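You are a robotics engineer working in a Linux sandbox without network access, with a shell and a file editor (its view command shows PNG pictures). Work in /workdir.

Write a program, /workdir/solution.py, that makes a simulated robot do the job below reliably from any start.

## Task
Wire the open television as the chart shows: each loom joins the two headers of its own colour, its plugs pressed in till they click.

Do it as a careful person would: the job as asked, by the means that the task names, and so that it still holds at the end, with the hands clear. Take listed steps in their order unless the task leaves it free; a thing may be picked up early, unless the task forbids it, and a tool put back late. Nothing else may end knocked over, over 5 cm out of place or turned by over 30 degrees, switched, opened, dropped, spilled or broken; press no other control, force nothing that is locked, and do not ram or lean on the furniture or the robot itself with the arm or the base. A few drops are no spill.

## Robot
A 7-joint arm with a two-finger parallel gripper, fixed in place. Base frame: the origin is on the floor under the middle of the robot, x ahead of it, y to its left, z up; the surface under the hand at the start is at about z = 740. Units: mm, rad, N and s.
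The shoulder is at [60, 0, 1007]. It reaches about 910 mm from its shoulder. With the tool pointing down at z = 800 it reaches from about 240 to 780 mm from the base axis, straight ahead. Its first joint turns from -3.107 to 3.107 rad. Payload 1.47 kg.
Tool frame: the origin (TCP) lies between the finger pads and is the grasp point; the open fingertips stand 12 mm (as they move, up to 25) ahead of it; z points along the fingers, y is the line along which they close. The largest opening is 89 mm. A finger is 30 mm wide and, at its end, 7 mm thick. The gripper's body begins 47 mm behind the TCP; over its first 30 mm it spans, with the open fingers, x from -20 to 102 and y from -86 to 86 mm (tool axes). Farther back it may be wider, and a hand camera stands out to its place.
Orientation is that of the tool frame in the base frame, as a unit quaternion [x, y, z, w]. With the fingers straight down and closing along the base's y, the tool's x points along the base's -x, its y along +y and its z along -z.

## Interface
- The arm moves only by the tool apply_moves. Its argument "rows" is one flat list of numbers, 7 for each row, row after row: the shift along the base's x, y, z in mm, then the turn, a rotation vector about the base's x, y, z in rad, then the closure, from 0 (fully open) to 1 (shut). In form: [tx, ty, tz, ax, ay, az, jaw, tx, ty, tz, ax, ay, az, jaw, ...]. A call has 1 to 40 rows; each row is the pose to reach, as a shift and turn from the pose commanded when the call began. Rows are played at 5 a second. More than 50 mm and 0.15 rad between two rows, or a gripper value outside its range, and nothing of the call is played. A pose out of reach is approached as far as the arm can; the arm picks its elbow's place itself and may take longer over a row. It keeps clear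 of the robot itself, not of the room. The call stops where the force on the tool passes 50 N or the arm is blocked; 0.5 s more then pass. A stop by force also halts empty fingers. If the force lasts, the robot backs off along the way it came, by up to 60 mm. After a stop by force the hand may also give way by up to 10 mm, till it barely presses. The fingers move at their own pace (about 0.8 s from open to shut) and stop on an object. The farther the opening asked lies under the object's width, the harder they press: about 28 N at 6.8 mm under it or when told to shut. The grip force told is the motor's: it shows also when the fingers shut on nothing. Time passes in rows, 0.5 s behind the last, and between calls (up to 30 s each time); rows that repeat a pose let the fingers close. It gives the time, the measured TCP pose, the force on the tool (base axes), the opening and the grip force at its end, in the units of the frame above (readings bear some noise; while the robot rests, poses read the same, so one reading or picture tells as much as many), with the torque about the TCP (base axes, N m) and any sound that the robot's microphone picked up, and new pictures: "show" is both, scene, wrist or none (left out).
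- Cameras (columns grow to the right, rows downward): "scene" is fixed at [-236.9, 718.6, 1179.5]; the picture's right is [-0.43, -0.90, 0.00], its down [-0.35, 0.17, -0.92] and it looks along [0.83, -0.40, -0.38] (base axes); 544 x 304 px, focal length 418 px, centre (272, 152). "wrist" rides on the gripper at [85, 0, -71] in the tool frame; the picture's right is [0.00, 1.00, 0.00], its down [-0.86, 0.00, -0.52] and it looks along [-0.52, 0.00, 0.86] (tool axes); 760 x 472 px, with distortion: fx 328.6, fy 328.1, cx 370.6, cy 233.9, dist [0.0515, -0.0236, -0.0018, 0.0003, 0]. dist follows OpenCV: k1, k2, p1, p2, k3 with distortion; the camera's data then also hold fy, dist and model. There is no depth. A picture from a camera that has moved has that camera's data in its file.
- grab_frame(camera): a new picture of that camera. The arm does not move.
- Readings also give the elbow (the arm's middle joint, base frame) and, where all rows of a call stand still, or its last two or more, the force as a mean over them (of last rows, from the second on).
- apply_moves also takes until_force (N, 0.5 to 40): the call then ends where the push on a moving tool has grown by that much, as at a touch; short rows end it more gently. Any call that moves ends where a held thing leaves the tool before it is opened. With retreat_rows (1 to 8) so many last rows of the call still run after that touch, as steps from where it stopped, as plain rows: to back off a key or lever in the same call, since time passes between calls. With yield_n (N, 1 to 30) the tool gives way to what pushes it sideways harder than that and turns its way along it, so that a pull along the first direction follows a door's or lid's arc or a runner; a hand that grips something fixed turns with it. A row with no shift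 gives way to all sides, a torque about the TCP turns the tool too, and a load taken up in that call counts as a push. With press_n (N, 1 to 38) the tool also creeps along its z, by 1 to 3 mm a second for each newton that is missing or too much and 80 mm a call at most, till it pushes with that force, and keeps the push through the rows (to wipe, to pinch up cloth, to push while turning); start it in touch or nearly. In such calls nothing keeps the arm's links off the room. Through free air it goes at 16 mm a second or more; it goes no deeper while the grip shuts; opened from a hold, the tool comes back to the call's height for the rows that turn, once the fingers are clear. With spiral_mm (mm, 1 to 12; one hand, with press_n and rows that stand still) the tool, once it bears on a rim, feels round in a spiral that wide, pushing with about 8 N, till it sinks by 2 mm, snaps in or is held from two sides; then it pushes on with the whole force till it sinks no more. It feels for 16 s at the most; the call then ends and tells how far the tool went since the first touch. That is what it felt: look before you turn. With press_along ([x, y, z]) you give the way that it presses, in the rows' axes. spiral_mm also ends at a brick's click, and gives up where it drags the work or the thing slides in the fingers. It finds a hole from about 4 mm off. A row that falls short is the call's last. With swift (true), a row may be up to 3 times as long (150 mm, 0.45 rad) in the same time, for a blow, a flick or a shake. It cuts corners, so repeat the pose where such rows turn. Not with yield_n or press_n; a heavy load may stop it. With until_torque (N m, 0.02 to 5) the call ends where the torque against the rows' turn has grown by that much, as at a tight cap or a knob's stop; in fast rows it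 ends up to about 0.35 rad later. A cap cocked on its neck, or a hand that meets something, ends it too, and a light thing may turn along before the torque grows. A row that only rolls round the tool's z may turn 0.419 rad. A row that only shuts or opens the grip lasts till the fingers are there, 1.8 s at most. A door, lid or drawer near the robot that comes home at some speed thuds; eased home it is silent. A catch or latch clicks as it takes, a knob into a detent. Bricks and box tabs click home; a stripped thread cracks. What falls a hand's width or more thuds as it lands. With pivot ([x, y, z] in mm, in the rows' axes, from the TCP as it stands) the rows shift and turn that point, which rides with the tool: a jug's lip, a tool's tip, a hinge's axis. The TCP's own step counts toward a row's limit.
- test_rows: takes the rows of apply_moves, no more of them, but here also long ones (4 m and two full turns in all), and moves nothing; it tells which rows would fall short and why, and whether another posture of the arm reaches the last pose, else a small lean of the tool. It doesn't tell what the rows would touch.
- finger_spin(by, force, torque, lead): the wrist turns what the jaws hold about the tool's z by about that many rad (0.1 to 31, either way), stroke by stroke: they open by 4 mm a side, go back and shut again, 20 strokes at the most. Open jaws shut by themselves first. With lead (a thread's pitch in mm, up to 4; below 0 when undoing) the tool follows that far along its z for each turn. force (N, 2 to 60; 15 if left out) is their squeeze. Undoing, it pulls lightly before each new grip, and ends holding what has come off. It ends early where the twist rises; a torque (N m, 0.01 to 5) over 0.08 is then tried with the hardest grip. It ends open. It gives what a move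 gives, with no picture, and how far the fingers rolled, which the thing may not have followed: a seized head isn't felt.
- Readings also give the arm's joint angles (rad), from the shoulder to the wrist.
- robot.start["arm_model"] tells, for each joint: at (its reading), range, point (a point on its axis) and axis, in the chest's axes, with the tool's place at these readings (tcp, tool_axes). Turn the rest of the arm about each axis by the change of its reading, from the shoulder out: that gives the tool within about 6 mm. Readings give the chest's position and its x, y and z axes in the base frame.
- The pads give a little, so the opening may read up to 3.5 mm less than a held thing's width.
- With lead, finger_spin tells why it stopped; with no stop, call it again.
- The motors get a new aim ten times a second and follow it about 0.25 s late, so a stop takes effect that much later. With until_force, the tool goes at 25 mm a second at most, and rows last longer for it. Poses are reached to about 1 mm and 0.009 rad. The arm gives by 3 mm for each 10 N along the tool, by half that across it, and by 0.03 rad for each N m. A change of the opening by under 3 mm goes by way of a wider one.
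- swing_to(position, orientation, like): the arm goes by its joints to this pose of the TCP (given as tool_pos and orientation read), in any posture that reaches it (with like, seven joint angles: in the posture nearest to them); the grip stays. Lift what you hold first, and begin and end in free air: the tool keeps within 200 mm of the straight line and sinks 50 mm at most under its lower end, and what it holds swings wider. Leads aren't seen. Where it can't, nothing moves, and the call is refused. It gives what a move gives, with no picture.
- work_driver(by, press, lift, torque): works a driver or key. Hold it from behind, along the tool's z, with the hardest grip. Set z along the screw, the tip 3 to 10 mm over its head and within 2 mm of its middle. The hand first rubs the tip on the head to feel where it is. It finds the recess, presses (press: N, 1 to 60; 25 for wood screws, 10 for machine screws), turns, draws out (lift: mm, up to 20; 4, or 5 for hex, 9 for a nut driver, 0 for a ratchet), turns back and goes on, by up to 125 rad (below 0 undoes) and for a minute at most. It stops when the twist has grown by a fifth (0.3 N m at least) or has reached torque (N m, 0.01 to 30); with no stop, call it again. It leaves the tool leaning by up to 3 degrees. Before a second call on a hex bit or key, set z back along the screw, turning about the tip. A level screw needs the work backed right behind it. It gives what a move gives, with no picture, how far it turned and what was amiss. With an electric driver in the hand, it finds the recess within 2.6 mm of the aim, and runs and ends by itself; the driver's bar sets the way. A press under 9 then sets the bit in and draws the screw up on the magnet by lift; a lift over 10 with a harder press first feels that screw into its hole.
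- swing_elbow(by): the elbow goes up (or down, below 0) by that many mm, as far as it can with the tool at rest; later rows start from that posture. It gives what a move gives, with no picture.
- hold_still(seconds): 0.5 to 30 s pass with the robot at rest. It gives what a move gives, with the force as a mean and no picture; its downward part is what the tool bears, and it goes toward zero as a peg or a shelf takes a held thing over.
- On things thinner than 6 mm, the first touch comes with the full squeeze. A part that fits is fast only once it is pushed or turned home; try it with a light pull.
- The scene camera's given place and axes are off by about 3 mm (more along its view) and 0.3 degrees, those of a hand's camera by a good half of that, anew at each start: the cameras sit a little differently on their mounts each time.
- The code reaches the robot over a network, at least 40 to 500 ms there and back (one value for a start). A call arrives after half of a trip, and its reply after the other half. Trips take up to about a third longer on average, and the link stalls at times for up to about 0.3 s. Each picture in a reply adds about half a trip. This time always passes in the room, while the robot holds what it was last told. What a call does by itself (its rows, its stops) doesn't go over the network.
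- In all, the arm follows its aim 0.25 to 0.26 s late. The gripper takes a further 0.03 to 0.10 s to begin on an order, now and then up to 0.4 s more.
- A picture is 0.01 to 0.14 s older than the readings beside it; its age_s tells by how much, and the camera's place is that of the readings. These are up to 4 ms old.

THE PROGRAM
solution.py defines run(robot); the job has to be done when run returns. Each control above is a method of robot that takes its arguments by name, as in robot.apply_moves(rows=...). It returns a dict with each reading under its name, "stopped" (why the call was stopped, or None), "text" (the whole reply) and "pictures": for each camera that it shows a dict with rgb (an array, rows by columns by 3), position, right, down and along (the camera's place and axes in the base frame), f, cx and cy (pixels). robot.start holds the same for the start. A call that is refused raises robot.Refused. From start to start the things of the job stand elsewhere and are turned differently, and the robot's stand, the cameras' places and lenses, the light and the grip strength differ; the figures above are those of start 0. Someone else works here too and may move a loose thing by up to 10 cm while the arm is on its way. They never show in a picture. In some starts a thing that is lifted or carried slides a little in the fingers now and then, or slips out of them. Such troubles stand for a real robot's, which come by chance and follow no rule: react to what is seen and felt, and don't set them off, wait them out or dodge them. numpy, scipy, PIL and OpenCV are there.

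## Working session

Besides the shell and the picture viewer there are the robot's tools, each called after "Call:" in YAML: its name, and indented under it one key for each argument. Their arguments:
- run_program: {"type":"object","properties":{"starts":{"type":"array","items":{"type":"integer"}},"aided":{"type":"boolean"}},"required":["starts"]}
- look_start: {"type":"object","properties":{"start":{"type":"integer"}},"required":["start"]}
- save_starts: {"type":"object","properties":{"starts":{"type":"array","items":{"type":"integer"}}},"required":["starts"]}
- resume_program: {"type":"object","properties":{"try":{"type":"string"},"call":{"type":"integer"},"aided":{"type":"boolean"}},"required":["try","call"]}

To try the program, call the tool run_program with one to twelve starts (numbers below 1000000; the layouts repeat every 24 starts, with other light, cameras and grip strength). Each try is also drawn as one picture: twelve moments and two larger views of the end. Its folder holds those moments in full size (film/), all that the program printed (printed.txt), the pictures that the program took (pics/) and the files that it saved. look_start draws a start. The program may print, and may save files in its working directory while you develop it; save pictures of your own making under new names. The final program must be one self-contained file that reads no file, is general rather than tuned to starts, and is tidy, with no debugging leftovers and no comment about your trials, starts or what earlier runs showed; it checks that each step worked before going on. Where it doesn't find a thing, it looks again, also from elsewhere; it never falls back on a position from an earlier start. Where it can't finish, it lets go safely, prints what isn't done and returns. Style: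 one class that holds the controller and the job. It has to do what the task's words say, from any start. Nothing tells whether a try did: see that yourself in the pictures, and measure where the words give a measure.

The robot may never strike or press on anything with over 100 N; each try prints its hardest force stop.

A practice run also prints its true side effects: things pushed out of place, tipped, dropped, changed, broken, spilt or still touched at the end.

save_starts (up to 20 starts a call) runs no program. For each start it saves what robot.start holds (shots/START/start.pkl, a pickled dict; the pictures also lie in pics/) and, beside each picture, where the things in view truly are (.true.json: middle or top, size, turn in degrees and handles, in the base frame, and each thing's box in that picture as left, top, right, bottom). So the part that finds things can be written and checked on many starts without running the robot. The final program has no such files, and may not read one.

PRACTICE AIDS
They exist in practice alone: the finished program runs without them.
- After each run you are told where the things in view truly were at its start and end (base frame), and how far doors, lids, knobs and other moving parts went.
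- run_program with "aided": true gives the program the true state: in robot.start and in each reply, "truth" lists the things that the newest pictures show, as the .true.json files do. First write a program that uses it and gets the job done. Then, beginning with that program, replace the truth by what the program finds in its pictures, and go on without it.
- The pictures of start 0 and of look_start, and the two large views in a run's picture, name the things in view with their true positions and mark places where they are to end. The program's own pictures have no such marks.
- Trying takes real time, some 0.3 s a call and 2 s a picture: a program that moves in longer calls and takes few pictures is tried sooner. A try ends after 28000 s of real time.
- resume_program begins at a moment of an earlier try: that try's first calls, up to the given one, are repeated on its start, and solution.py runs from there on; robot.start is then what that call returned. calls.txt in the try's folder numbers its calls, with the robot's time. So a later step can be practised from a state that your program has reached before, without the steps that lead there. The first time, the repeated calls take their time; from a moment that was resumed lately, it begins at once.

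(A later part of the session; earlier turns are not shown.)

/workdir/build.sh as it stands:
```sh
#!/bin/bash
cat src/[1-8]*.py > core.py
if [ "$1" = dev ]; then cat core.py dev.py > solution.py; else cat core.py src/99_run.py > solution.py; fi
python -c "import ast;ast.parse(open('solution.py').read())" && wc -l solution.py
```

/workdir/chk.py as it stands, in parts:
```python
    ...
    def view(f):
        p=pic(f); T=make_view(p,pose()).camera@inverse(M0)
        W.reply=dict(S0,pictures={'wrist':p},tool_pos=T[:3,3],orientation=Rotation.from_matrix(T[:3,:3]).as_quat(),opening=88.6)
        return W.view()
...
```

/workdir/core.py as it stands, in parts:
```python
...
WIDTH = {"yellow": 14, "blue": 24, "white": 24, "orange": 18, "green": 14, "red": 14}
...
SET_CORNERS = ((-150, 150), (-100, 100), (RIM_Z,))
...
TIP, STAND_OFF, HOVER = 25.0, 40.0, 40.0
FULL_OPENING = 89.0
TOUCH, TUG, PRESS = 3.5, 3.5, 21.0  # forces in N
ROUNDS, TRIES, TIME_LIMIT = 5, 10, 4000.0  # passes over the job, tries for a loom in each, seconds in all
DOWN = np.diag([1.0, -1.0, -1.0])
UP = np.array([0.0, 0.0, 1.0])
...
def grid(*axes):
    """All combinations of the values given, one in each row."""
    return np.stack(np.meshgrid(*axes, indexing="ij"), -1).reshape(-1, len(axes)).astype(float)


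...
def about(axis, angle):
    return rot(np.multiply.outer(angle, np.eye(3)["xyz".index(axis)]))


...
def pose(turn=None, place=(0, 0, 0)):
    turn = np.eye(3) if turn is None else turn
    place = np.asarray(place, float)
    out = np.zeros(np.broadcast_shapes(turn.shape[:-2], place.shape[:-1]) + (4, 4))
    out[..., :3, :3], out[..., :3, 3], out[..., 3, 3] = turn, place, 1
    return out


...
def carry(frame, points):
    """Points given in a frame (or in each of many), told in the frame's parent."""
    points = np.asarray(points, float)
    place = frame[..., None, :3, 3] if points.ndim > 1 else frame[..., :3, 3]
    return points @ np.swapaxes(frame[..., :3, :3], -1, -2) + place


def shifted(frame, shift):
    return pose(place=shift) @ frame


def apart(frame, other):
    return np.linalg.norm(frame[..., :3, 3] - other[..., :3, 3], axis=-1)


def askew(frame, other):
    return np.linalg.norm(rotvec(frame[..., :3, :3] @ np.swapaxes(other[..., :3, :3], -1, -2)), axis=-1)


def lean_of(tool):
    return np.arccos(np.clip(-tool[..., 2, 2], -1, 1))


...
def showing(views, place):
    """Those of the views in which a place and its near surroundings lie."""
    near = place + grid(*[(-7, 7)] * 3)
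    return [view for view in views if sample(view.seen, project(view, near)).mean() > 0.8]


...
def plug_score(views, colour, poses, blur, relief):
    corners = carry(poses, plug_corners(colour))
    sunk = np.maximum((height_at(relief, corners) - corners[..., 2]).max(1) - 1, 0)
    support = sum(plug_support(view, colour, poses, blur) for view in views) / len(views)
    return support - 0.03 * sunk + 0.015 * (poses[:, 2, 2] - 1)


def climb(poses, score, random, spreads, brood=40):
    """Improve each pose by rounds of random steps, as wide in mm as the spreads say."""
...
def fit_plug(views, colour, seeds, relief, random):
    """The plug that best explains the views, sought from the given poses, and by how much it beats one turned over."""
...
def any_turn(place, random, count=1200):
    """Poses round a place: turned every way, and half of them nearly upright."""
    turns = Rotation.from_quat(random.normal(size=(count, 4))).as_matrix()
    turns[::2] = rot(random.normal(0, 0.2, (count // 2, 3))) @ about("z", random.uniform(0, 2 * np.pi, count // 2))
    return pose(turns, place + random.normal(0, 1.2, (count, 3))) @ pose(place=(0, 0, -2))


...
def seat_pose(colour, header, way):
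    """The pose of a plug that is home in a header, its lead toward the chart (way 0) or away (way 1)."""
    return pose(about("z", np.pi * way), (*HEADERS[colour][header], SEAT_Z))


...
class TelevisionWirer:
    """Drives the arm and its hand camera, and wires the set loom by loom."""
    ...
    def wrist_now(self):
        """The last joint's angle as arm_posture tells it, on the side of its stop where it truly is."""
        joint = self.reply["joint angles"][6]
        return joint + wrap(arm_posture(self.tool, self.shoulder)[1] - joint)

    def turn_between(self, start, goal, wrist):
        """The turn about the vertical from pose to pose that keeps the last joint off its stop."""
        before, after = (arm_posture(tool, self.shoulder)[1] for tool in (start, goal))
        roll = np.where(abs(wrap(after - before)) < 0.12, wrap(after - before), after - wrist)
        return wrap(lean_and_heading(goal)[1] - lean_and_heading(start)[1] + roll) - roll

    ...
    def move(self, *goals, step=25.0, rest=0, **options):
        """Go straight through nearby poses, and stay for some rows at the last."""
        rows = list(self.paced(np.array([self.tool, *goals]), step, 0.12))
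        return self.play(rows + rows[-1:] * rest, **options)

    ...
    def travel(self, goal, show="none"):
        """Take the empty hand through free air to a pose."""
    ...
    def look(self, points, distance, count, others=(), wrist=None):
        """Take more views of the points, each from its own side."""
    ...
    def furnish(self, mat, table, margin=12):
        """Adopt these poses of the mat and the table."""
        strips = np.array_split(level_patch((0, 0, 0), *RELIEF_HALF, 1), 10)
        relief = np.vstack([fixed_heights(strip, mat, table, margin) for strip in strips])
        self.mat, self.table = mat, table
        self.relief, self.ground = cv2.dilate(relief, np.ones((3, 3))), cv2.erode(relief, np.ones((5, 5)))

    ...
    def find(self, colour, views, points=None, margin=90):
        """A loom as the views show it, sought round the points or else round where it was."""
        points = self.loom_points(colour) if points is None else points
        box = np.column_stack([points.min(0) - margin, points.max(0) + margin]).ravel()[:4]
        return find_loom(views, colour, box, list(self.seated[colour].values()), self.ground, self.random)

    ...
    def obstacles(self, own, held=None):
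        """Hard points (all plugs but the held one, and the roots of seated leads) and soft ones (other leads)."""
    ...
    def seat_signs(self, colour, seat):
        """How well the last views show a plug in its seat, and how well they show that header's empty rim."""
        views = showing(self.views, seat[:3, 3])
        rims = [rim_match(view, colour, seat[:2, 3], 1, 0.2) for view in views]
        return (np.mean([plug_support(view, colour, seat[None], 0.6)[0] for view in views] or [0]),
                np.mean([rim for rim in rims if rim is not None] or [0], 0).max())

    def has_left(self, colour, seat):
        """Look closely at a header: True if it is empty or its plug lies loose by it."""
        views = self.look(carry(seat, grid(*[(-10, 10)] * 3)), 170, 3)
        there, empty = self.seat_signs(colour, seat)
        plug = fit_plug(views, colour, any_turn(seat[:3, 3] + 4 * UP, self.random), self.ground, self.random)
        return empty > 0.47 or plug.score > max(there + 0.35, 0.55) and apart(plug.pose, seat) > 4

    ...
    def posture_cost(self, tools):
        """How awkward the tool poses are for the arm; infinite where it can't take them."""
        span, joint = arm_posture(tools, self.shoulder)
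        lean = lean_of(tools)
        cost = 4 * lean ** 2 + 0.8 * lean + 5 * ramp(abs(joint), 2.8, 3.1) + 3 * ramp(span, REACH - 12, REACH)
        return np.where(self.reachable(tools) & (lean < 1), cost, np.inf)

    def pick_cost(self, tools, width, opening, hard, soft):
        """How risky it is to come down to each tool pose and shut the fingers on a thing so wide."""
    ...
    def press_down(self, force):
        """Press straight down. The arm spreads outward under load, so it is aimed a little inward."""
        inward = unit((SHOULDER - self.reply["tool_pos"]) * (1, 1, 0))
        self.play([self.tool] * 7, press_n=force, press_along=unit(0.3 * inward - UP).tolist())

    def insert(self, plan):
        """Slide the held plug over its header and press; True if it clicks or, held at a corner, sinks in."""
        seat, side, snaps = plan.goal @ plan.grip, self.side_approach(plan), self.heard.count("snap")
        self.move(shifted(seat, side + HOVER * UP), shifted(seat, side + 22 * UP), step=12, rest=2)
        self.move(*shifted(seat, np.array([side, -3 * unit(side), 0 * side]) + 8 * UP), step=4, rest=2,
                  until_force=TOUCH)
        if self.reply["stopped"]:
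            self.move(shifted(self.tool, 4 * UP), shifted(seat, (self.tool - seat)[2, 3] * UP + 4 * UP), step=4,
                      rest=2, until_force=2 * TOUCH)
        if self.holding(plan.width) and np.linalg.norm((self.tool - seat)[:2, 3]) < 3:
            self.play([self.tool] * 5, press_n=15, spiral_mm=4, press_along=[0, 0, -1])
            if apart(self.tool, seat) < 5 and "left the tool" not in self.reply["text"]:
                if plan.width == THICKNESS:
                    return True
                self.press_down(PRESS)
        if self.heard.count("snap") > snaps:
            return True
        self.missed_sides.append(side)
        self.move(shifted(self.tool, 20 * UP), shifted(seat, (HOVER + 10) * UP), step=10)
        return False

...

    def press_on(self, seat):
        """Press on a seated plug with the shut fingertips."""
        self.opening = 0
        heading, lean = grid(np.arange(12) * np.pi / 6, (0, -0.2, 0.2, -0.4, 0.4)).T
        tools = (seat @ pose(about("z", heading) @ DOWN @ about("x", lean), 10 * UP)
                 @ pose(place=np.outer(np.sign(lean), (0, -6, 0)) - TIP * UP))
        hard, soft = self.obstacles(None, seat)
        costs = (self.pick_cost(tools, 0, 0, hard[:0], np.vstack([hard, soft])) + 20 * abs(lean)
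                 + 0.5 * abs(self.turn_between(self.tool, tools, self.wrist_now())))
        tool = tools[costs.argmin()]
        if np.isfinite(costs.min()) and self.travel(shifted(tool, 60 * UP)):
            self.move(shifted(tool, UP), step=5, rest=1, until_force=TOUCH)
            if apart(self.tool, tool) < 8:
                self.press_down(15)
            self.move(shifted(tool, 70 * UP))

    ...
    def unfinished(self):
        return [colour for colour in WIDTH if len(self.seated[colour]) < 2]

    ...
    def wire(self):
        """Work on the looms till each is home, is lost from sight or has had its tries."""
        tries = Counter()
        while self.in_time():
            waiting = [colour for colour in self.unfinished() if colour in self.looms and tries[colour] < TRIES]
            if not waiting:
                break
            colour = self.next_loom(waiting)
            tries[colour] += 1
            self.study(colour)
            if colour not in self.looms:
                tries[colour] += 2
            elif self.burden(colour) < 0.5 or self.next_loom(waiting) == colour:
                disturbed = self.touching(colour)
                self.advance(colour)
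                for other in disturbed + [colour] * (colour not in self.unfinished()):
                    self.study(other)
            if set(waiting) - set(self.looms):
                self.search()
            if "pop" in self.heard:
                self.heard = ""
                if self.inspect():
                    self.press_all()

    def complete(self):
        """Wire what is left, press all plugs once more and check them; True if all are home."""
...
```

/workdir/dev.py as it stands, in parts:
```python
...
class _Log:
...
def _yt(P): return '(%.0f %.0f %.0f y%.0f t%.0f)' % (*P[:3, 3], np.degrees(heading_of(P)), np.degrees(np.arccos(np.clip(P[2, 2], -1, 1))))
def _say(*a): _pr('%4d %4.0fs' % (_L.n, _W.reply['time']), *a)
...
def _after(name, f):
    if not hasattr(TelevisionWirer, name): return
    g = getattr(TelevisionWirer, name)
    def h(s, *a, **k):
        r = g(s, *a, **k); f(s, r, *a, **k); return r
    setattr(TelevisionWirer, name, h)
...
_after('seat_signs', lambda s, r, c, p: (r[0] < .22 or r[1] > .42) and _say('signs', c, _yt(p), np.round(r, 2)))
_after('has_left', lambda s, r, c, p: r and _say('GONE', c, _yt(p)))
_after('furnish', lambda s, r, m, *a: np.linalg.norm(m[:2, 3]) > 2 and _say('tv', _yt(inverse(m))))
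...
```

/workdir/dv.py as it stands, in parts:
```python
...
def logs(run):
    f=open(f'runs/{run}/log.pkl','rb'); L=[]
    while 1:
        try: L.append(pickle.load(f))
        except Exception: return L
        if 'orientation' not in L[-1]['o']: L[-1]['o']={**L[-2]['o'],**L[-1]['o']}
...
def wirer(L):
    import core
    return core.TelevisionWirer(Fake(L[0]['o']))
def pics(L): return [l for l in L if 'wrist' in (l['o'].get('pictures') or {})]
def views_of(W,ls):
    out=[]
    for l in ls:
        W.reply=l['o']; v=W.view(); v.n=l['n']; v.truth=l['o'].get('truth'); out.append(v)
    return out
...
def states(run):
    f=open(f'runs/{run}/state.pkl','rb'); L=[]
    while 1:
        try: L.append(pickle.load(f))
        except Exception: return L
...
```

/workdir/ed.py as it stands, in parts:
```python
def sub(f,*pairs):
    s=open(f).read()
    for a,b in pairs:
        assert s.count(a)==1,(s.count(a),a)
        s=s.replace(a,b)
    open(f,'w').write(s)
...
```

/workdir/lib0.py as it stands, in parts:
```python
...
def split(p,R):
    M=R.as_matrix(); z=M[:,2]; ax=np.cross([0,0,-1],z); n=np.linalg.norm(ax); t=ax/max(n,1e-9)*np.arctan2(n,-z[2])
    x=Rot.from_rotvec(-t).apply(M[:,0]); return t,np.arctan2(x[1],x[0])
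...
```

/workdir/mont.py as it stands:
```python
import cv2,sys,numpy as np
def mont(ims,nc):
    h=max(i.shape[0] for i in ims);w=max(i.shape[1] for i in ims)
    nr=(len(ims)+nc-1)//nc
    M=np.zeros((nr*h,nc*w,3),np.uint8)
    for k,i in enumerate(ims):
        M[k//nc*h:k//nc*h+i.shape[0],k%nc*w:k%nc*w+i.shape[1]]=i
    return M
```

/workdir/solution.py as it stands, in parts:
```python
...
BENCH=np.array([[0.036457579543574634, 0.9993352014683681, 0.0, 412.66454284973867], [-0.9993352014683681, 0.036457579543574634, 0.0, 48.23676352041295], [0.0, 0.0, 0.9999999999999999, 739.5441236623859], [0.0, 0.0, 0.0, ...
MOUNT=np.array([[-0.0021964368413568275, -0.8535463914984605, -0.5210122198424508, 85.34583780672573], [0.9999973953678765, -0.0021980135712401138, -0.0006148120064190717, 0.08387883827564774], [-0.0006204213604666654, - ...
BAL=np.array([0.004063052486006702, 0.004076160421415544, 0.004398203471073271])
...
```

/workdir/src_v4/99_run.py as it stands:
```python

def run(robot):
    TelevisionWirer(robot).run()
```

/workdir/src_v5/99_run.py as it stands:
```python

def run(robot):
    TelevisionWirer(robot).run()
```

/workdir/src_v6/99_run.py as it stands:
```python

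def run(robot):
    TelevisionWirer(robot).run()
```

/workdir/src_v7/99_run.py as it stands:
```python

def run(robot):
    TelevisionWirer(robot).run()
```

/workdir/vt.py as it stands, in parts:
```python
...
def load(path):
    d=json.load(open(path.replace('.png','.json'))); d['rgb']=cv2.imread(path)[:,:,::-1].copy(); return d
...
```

```bash
cd /workdir && ./build.sh; cat > /tmp/q.py <<'EOF'
from dv import *
from core import *
for r in sorted(glob.glob('runs/02[1-3]_*')):
    r=os.path.basename(r); L=logs(r); S=states(r); W=wirer(L)
    P=[l for l in pics(L) if 'has_left' in l['who']]
    for k in range(0,len(P)-2,3):
        s=[s for s in S if s['n']>=P[k+2]['n']]; s=s[0] if s else S[-1]
        W.bench,W.mount,W.balance=s['bench'],s['mount'],s['balance']; W.furnish(s['mat'],s['table'])
        vs=W.views=views_of(W,P[k:k+3])
        res=[]
        for c in WIDTH:
            for h,seat in s['seated'][c].items():
                if len(showing(vs,seat[:3,3]))<3 or max(apart(v.camera,seat) for v in vs)>215: continue
                there,empty=W.seat_signs(c,seat)
                p=fit_plug(vs,c,any_turn(seat[:3,3]+4*UP,W.random),W.ground,W.random)
                res.append('%s%d th%.2f sc%.2f d%.1f dz%.1f'%(c[:2],h,there,p.score,apart(p.pose,seat),(p.pose-seat)[2,3])+' !!!'*bool(p.score>there+.15 and apart(p.pose,seat)>2))
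        print(r,P[k]['n'],' | '.join(res),flush=True)
EOF
./py /tmp/q.py
```

```text
1703 solution.py
021_start106 303 ye1 th0.37 sc0.38 d3.7 dz3.6
021_start114 332 bl1 th0.31 sc0.35 d7.0 dz6.9 | wh1 th0.39 sc0.47 d4.1 dz2.9
021_start114 386 bl1 th0.35 sc0.30 d5.7 dz5.6 | wh1 th0.51 sc0.44 d6.1 dz6.1
021_start115 466 gr1 th0.61 sc0.52 d4.2 dz3.1
021_start130 293 ye1 th0.21 sc0.36 d5.4 dz4.0 | wh1 th0.52 sc0.43 d6.8 dz6.8 | gr0 th0.23 sc0.31 d7.8 dz5.2
021_start130 349 ye1 th0.45 sc0.43 d3.3 dz0.9 | gr0 th0.39 sc0.44 d4.0 dz1.8
021_start98 497 ye1 th0.65 sc0.56 d3.8 dz2.8 | gr0 th0.27 sc0.44 d4.1 dz1.7 !!!
022_start100 334 wh1 th0.49 sc0.48 d7.4 dz7.4 | gr0 th0.35 sc0.38 d4.7 dz3.0
022_start105 293 wh1 th0.25 sc0.36 d5.6 dz4.7 | gr0 th0.42 sc0.45 d4.9 dz3.2
022_start107 277 ye0 th0.31 sc0.26 d2.3 dz2.2
022_start110 251 ye0 th0.25 sc0.21 d6.1 dz6.0 | or0 th0.50 sc0.46 d1.1 dz0.7 | gr0 th0.51 sc0.51 d3.7 dz2.9
022_start110 254 or1 th0.23 sc0.22 d9.3 dz9.3 | gr1 th0.54 sc0.52 d5.0 dz3.3
022_start122 320 or1 th0.58 sc0.45 d6.1 dz6.1 | gr0 th0.23 sc0.29 d8.1 dz7.7
022_start146 337 ye0 th0.29 sc0.24 d6.8 dz6.7
023_start240 277 ye1 th0.53 sc0.49 d0.7 dz0.3 | wh1 th0.22 sc0.16 d6.8 dz6.4 | gr0 th0.24 sc0.42 d3.9 dz2.6 !!!
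023_start259 385 wh1 th0.39 sc0.48 d7.6 dz7.5 | re1 th0.07 sc0.39 d2.5 dz1.6 !!!
023_start260 364 ye1 th0.55 sc0.47 d0.8 dz0.8 | wh1 th0.49 sc0.38 d6.8 dz6.8 | or1 th0.44 sc0.35 d1.0 dz0.7 | gr0 th0.10 sc0.07 d5.9 dz1.4
023_start260 418 wh1 th0.47 sc0.44 d7.8 dz7.8 | gr0 th0.11 sc0.09 d4.8 dz0.0
023_start261 242 ye1 th0.55 sc0.56 d5.8 dz5.7 | or1 th0.46 sc0.45 d1.6 dz0.3
023_start262 302 ye0 th0.30 sc0.28 d6.5 dz6.5
```

```bash
cd /workdir && cat > /tmp/q2.py <<'EOF'
def tst(W,vs,c,h,seat):
    there,empty=W.seat_signs(c,seat)
    p=fit_plug(vs,c,shifted(seat,np.outer(np.linspace(0,4,16),UP)),0*W.ground,W.random)
    P,s=climb(shifted(seat,np.outer((0,1,2,3),UP)),lambda q:plug_score(vs,c,q,0.4,W.ground*0),W.random,(0.8,0.6,0.5,0.4,0.3,0.2,0.15),80)
    return '%s%d th%.2f [sc%.2f d%.1f a%.0f] [sc%.2f d%.1f a%.0f]'%(c[:2],h,there,p.score,apart(p.pose,seat),np.degrees(askew(p.pose,seat)),s[0],apart(P[0],seat),np.degrees(np.arccos(P[0,2,2])))
EOF
cat > /tmp/q.py <<'EOF'
import sys; sys.argv=['x','runs/024_start317']
exec(open('chk.py').read()); exec(open('/tmp/q2.py').read())
vs=W.views=[view(f) for f in fs[-6:-3]]
for k in range(3): print(tst(W,vs,'orange',1,seat_pose('orange',1,0)))
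for r in sorted(glob.glob('runs/02[1-3]_*')):
    r=os.path.basename(r); L=logs(r); S=states(r); W=wirer(L)
    P=[l for l in pics(L) if 'has_left' in l['who']]
    for k in range(0,len(P)-2,3):
        s=[s for s in S if s['n']>=P[k+2]['n']]; s=s[0] if s else S[-1]
        W.bench,W.mount,W.balance=s['bench'],s['mount'],s['balance']; W.furnish(s['mat'],s['table'])
        vs=W.views=views_of(W,P[k:k+3])
        print(r,P[k]['n'],' | '.join(tst(W,vs,c,h,seat) for c in WIDTH for h,seat in s['seated'][c].items() if not (len(showing(vs,seat[:3,3]))<3 or max(apart(v.camera,seat) for v in vs)>215)),flush=True)
EOF
./py /tmp/q.py
```

```text
runs/024_start317 True tv moved 1.0 others dz med 0.0 sd 0.7 n7 orange [([-0.3, 0.1, -0.4], 0.43), ([1.7, 0.3, 1.0], 0.49)]
or1 th0.22 [sc0.69 d2.8 a10] [sc0.70 d2.7 a9]
or1 th0.22 [sc0.69 d2.6 a11] [sc0.69 d2.5 a10]
or1 th0.22 [sc0.70 d2.7 a10] [sc0.70 d2.6 a10]
021_start106 303 ye1 th0.37 [sc0.48 d1.2 a12] [sc0.47 d1.2 a10]
021_start114 332 bl1 th0.31 [sc0.47 d1.2 a5] [sc0.47 d1.3 a5] | wh1 th0.39 [sc0.59 d1.6 a4] [sc0.58 d0.8 a4]
021_start114 386 bl1 th0.35 [sc0.39 d1.2 a3] [sc0.39 d1.2 a2] | wh1 th0.51 [sc0.57 d0.3 a5] [sc0.57 d0.3 a4]
021_start115 466 gr1 th0.61 [sc0.63 d0.7 a3] [sc0.63 d0.6 a2]
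021_start130 293 ye1 th0.21 [sc0.45 d1.4 a5] [sc0.45 d1.3 a4] | wh1 th0.52 [sc0.58 d0.3 a5] [sc0.58 d0.4 a5] | gr0 th0.23 [sc0.35 d4.9 a23] [sc0.35 d0.7 a2]
021_start130 349 ye1 th0.45 [sc0.53 d1.1 a6] [sc0.54 d0.6 a3] | gr0 th0.39 [sc0.49 d1.6 a6] [sc0.49 d1.1 a2]
021_start98 497 ye1 th0.65 [sc0.70 d0.4 a5] [sc0.70 d0.4 a1] | gr0 th0.27 [sc0.54 d1.3 a10] [sc0.55 d1.3 a9]
022_start100 334 wh1 th0.49 [sc0.55 d1.8 a9] [sc0.54 d0.8 a2] | gr0 th0.35 [sc0.43 d1.0 a3] [sc0.43 d0.9 a3]
022_start105 293 wh1 th0.25 [sc0.39 d3.1 a12] [sc0.40 d2.5 a8] | gr0 th0.42 [sc0.55 d0.9 a2] [sc0.55 d1.0 a1]
022_start107 277 ye0 th0.31 [sc0.36 d1.2 a5] [sc0.37 d1.7 a5]
022_start110 251 ye0 th0.25 [sc0.30 d1.1 a3] [sc0.30 d1.0 a1] | or0 th0.50 [sc0.60 d0.8 a2] [sc0.60 d0.9 a1] | gr0 th0.51 [sc0.58 d1.1 a3] [sc0.58 d0.6 a2]
022_start110 254 or1 th0.23 [sc0.28 d1.1 a8] [sc0.28 d0.8 a4] | gr1 th0.54 [sc0.64 d0.5 a6] [sc0.64 d1.0 a5]
022_start122 320 or1 th0.58 [sc0.60 d0.7 a5] [sc0.59 d0.6 a3] | gr0 th0.23 [sc0.28 d1.2 a7] [sc0.29 d1.1 a4]
022_start146 337 ye0 th0.29 [sc0.35 d1.3 a5] [sc0.36 d1.0 a1]
023_start240 277 ye1 th0.53 [sc0.63 d0.7 a5] [sc0.63 d0.7 a4] | wh1 th0.22 [sc0.30 d0.8 a1] [sc0.30 d0.7 a1] | gr0 th0.24 [sc0.44 d2.2 a6] [sc0.43 d2.1 a6]
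023_start259 385 wh1 th0.39 [sc0.58 d1.9 a8] [sc0.57 d1.3 a5] | re1 th0.07 [sc0.51 d2.1 a7] [sc0.51 d2.0 a7]
023_start260 364 ye1 th0.55 [sc0.61 d0.5 a5] [sc0.61 d0.4 a2] | wh1 th0.49 [sc0.49 d0.4 a1] [sc0.49 d0.4 a0] | or1 th0.44 [sc0.49 d0.8 a2] [sc0.49 d0.7 a2] | gr0 th0.10 [sc0.11 d2.2 a10] [sc0.10 d1.7 a5]
023_start260 418 wh1 th0.47 [sc0.49 d1.5 a4] [sc0.49 d1.5 a3] | gr0 th0.11 [sc0.14 d0.8 a6] [sc0.14 d0.8 a4]
023_start261 242 ye1 th0.55 [sc0.66 d1.3 a5] [sc0.67 d0.8 a2] | or1 th0.46 [sc0.61 d1.5 a5] [sc0.60 d1.5 a4]
023_start262 302 ye0 th0.30 [sc0.38 d1.2 a4] [sc0.37 d0.9 a2]
```

```bash
cd /workdir && cat > /tmp/e.py <<'EOF'
from ed import *
s=open('src/75_act.py').read()
s=s[:s.index("    def press_on(self, seat):")]+'''    def press_on(self, seat, force=FIRST_PRESS):
        """Press on a plug in its header with the shut fingertips; how far over its due top they come to rest.

        Where the arm can't point straight down, it leans and presses with the edge of one fingertip.
        """
        self.opening = 0
        heading, lean = grid(np.arange(12) * np.pi / 6, (0, -0.2, 0.2, -0.4, 0.4)).T
        tools = (seat @ pose(about("z", heading) @ DOWN @ about("x", lean), 10 * UP)
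                 @ pose(place=np.outer(np.sign(lean), (0, -6, 0)) - TIP * UP))
        back, (hard, soft) = pose(place=(0, 0, -65)), self.obstacles(None, seat)
        costs = (self.pick_cost(tools, 0, 0, hard[:0], np.vstack([hard, soft])) + self.posture_cost(tools @ back) / 2
                 + 20 * abs(lean) + 0.5 * abs(self.turn_between(self.tool, tools, self.wrist_now())))
        tool, height = tools[costs.argmin()], np.inf
        if np.isfinite(costs.min()) and self.travel(tool @ back):
            self.move(shifted(tool, UP), step=5, rest=1, until_force=TOUCH)
            if apart(self.tool, tool) < 8:
                self.press_down(force)
                height = (self.tool - tool)[2, 3]
            self.move(shifted(tool @ back, 8 * UP))
        return height

    def press_all(self):
        """Press every plug that is in, and harder those that stand higher than the rest; tell which still do."""
        seats = self.seats()
        heights = {key: self.press_on(seat) for key, seat in seats.items()}
        limit = min(np.median([*heights.values(), 0]), 0.3) + 0.9
        return [key for key, seat in seats.items() if heights[key] > limit and self.press_on(seat, PRESS) > limit]
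'''
open('src/75_act.py','w').write(s)
sub('src/75_act.py',("press_n=15, spiral_mm=4","press_n=FIRST_PRESS, spiral_mm=4"))
sub('src/10_head.py',("TOUCH, TUG, PRESS = 3.5, 3.5, 21.0  # forces in N","TOUCH, TUG, FIRST_PRESS, PRESS = 3.5, 3.5, 15.0, 21.0  # forces in N"))
s=open('src/65_know.py').read()
s=s[:s.index("    def has_left(self, colour, seat):")]+'''    def plug_state(self, colour, seat):
        """Look closely at a header and tell whether its plug is "out", "cocked" or "home"."""
        views = self.look(carry(seat, grid(*[(-10, 10)] * 3)), 170, 3)
        there, empty = self.seat_signs(colour, seat)
        plug = fit_plug(views, colour, any_turn(seat[:3, 3] + 4 * UP, self.random), self.ground, self.random)
        if empty > 0.47 or plug.score > max(there + 0.35, 0.55) and apart(plug.pose, seat) > 4:
            return "out"
        raised = shifted(seat, np.outer(np.linspace(0, 4, 16), UP))
        plug = fit_plug(views, colour, raised, np.zeros_like(self.ground), self.random)
        return "cocked" if plug.score > there + 0.25 and apart(plug.pose, seat) > 2 else "home"

    def seats(self):
        """The poses of the plugs that are in, by colour and header, in their order round the set."""
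        seats = [((colour, header), seat) for colour in WIDTH for header, seat in self.seated[colour].items()]
        return dict(sorted(seats, key=lambda one: np.arctan2(*one[1][:2, 3])))

    def inspect(self, proud=()):
        """Make sure that the plugs that clicked are still in their headers; False if one has to be seated anew.

        A cocked plug is pressed again, unless it has already stayed proud under a press.
        """
        self.look(grid(*SET_CORNERS), 240, 3)
        seats = self.seats()
        signs = [self.seat_signs(colour, seat) for (colour, _), seat in seats.items()]
        for ((colour, header), seat), (there, empty) in zip(seats.items(), signs):
            stuck = (colour, header) in proud
            state = self.plug_state(colour, seat) if stuck or there < 0.22 or empty > 0.42 else "home"
            if state == "out" or state == "cocked" and stuck:
                del self.seated[colour][header]
            elif state == "cocked":
                self.press_on(seat, PRESS)
        return len(self.seats()) == len(seats)
'''
open('src/65_know.py','w').write(s)
sub('src/80_job.py',("""            self.press_all()
            return self.inspect() and not self.unfinished()
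""","""            return self.inspect(proud=self.press_all()) and not self.unfinished()
"""))
sub('dev.py',("""_after('has_left', lambda s, r, c, p: r and _say('GONE', c, _yt(p)))""","""_after('plug_state', lambda s, r, c, p: r != 'home' and _say('GONE' if r == 'out' else 'COCKED', c, _yt(p)))
_after('press_on', lambda s, r, p, f=15: _say('press_on', _yt(p), f, '%.1f lean %.0f' % (r, np.degrees(lean_of(s.tool)))))
_after('press_all', lambda s, r: r and _say('PROUD', r))"""))
EOF
./py /tmp/e.py; ./build.sh; python lint.py; awk 'length>120' solution.py
cat > /tmp/q.py <<'EOF'
# is there a finite press pose for every seat in every layout seen?
from dv import *
from core import *
import core
W=wirer(logs('023_start240')); seen=set()
for r in sorted(glob.glob('runs/01[89]_*')+glob.glob('runs/02[1-3]_*'))[::-1]:
    k=int(r.split('start')[1])%24
    if k in seen or not os.path.exists(r+'/cal.pkl'): continue
    seen.add(k); b,m,t=pickle.load(open(r+'/cal.pkl','rb')); W.bench=b; W.furnish(pose(),t); out=[]
    W.travel=lambda g:out.append('%.0f'%np.degrees(lean_of(g)))
    for c in WIDTH:
        for h in (0,1): W.press_on(seat_pose(c,h,0))
    print(k,len(out),' '.join(out))
EOF
./py /tmp/q.py | sort -n
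```

```text
1724 solution.py
unused __init__
undefined {'refusal'}
0 12 0 0 11 0 0 0 11 0 0 0 0 0
1 12 0 0 0 0 0 0 0 0 0 0 0 0
2 12 0 0 0 0 0 0 0 0 0 0 0 0
3 12 0 0 0 0 0 0 0 0 0 0 0 0
4 12 0 0 0 0 0 0 0 0 0 0 0 0
5 12 0 11 0 0 0 0 0 11 0 11 0 0
6 12 0 0 0 0 0 0 0 0 0 0 0 0
7 12 0 0 0 0 0 0 0 0 0 0 0 0
8 12 0 0 0 0 0 0 0 0 0 0 0 0
9 12 0 0 0 0 0 0 0 0 0 0 0 0
10 12 0 0 0 0 0 0 0 0 0 0 0 0
11 12 0 0 0 0 0 0 0 0 0 0 0 0
12 12 0 0 0 0 0 0 0 0 0 0 0 0
13 12 0 0 0 0 0 0 0 0 0 0 0 0
14 12 0 0 0 0 0 0 0 0 0 0 0 0
15 12 0 0 0 0 0 0 0 0 0 0 0 0
16 12 0 0 0 0 0 0 0 0 0 0 0 0
17 12 0 0 0 0 0 0 0 0 0 0 0 0
18 12 0 0 0 0 0 0 0 0 0 0 0 0
19 12 0 0 0 0 0 0 0 0 0 0 0 0
20 12 0 0 0 0 0 0 0 0 0 0 0 0
21 12 0 0 0 0 0 0 0 0 0 0 0 0
22 12 0 0 0 0 0 0 0 0 0 0 0 0
23 12 0 0 0 0 0 0 0 0 0 0 0 0
```

```bash
cd /workdir && cat > /tmp/probe2.py <<'EOF'
def begin(robot):
    global _L, _W, _S
    robot.start['pictures']=robot.grab_frame(camera='wrist')['pictures']
    _S = open('state.pkl', 'wb'); _L = _Log(robot); _W = W = TelevisionWirer(_L)
    W.bench=BENCH; W.mount=MOUNT; W.balance=BAL; W.furnish(pose(),pose(place=(0,19,0)))
    views=W.look(grid(*SET_CORNERS), 240, 3)
    for c in WIDTH:
        for h in (0,1): W.seated[c][h]=max((seat_pose(c,h,w) for w in (0,1)),key=lambda s:W.seat_signs(c,s)[0])
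        W.looms[c]=W.find(c,views,grid(*SET_CORNERS))
    return W
EOF
cat core.py dev.py /tmp/cal317.txt /tmp/probe2.py - > solution.py <<'EOF'
def run(robot):
    W=begin(robot)
    print(W.inspect(proud=[('orange',1)]), W.unfinished())
    print(W.complete())
EOF
```

```text
(no output)
```

Call:
resume_program:
  try: "024_start317"
  call: 417

```text
start 317: the program ran to its end; ended at 1955 s after 186 calls; force stops 0; side effects: none; picture: runs/029_start317/film.png
truly, at the start (base frame, mm): white loom middle [428.0, 253.0, 760.0]; white loom plug middle [410.0, 304.0, 757.0], turned 131.0 degrees; white loom plug middle [459.0, 276.0, 757.0], turned -140.0 degrees; red loom middle [430.0, -224.0, 753.0]; blue loom middle [430.0, 372.0, 754.0]; blue loom plug middle [400.0, 321.0, 757.0], turned 55.0 degrees; blue loom plug middle [428.0, 427.0, 757.0], turned -113.0 degrees; green loom middle [289.0, -186.0, 755.0]; yellow loom middle [556.0, 311.0, 756.0]; yellow loom plug middle [451.0, 318.0, 757.0], turned -91.0 degrees; yellow loom plug middle [636.0, 288.0, 750.0], turned -38.0 degrees; orange loom middle [561.0, -453.0, 752.0]; orange loom plug middle [524.0, -418.0, 750.0], turned -104.0 degrees; orange loom plug middle [533.0, -389.0, 758.0], turned 178.0 degrees; open television middle [412.0, 48.0, 763.0], turned -88.0 degrees
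truly, at the end (base frame, mm): white loom middle [402.0, 72.0, 783.0]; white loom plug middle [404.0, 8.0, 777.0], turned -86.0 degrees; white loom plug middle [390.0, 100.0, 777.0], turned 92.0 degrees; red loom middle [502.0, 154.0, 773.0]; red loom plug middle [446.0, 102.0, 777.0], turned -89.0 degrees; red loom plug middle [501.0, 192.0, 777.0], turned 93.0 degrees; blue loom middle [474.0, 35.0, 778.0]; blue loom plug middle [506.0, 64.0, 777.0], turned -90.0 degrees; blue loom plug middle [454.0, -2.0, 777.0], turned 90.0 degrees; green loom middle [290.0, 43.0, 772.0]; green loom plug middle [319.0, 123.0, 777.0], turned 96.0 degrees; green loom plug middle [365.0, -23.0, 777.0], turned 90.0 degrees; yellow loom middle [374.0, -85.0, 777.0]; yellow loom plug middle [323.0, -33.0, 777.0], turned -92.0 degrees; yellow loom plug middle [407.0, -87.0, 777.0], turned 91.0 degrees; orange loom middle [389.0, -31.0, 786.0]
False ['orange']
True
```

```bash
cd /workdir && cat runs/029_start317/say.txt | cut -c1-200
```

```text
   3 1505s signs yellow (78 -94 37 y0 t0) [0.19 0.3 ]
   3 1505s signs yellow (78 -94 37 y180 t0) [0.11 0.3 ]
   3 1505s signs orange (130 40 37 y180 t0) [0.2  0.17]
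   3 1505s signs orange (0 -92 37 y180 t0) [0.19 0.27]
   3 1505s signs green (70 -52 37 y0 t0) [0.17 0.17]
   3 1505s signs green (70 -52 37 y180 t0) [0.21 0.17]
  10 1532s COCKED orange (0 -92 37 y0 t0)
  10 1532s search orange sure 1.22 
  21 1568s study+ orange UNSURE 1.52 
  21 1568s SHIFT orange (-1 -96 48 y-17 t0) risk 3.7 at 36 lean 10
  26 1581s REST (-53 93 35 y-60 t0)
  !call 27 ['stopped in row 2: the force on the tool changed by as much a']
  27 1583s TRANSFER FAILED 2.9 stopped in row 2: the force on the tool changed by as much as was asked; the commanded pose now lies on the row's line, as far along as the tool got
  35 1603s study orange sure 0.98 (3 -92 44 y-10 t170)
  35 1603s SHIFT orange (3 -92 44 y-10 t170) risk 6.4 at 31 lean 32
  41 1620s REST (-49 94 37 y-83 t115)
  !call 42 ['stopped in row 2: the force on the tool changed by as much a']
  !call 42 heard pop
  42 1621s TRANSFER FAILED 2.9 stopped in row 2: the force on the tool changed by as much as was asked; the commanded pose now lies on the row's line, as far along as the tool got
  50 1641s signs yellow (78 -94 37 y0 t0) [0.19 0.2 ]
  57 1660s press_on (-78 -92 37 y180 t0) 15 -1.1 lean 12
  61 1669s press_on (-52 -22 37 y180 t0) 15 -0.3 lean 0
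  65 1677s press_on (-52 34 37 y0 t0) 15 -0.6 lean 1
  69 1685s press_on (-140 92 37 y180 t0) 15 -0.4 lean 0
  !call 71 ['stopped in row 14: the force on the tool changed by as much ']
  73 1694s press_on (-12 92 37 y0 t0) 15 -0.4 lean 1
  77 1702s press_on (52 38 37 y180 t0) 15 -0.4 lean 0
  !call 79 ['stopped in row 15: the force on the tool changed by as much ']
  81 1710s press_on (130 40 37 y0 t0) 15 -0.4 lean 0
  85 1718s press_on (135 -12 37 y180 t0) 15 -0.6 lean 0
  89 1727s press_on (40 -12 37 y0 t0) 15 -0.5 lean 0
  93 1735s press_on (70 -52 37 y180 t0) 15 -0.4 lean 0
  97 1743s press_on (78 -94 37 y0 t0) 15 -1.2 lean 12
 103 1761s study+ orange sure 0.99 (5 -91 41 y5 t21)
 103 1761s plan (5 -91 41 y5 t21) -> (0 -92 37 y0 t0) cost 6.9 risk 3.5 pitch -15 shift 9 depth 3.0 open 9 lean 19 q7 -0.2>0.1 
 114 1792s in [0.1 2.4 0.6] 
 116 1798s seated
 119 1805s study orange sure 1.56 
 127 1827s press_on (-78 -92 37 y180 t0) 15 -1.2 lean 11
 131 1835s press_on (-52 -22 37 y180 t0) 15 1.2 lean 1
 135 1843s press_on (-52 34 37 y0 t0) 15 -0.5 lean 0
 139 1851s press_on (-140 92 37 y180 t0) 15 -0.6 lean 1
 143 1860s press_on (-12 92 37 y0 t0) 15 -0.6 lean 0
 147 1868s press_on (52 38 37 y180 t0) 15 -0.5 lean 0
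 151 1877s press_on (130 40 37 y0 t0) 15 -0.6 lean 0
 155 1885s press_on (135 -12 37 y180 t0) 15 -0.5 lean 0
 159 1893s press_on (40 -12 37 y0 t0) 15 -0.5 lean 1
 163 1901s press_on (70 -52 37 y180 t0) 15 -0.5 lean 0
 167 1909s press_on (78 -94 37 y0 t0) 15 -1.2 lean 11
 171 1917s press_on (0 -92 37 y0 t0) 15 -1.1 lean 11
 175 1925s press_on (-52 -22 37 y180 t0) 21.0 -0.6 lean 1
 178 1934s signs green (70 -52 37 y180 t0) [0.21 0.15]
 178 1934s signs orange (0 -92 37 y0 t0) [0.18 0.25]
```

```bash
cd /workdir && rm -rf src_v8 && cp -r src src_v8 && ./build.sh dev
```

```text
1793 solution.py
```

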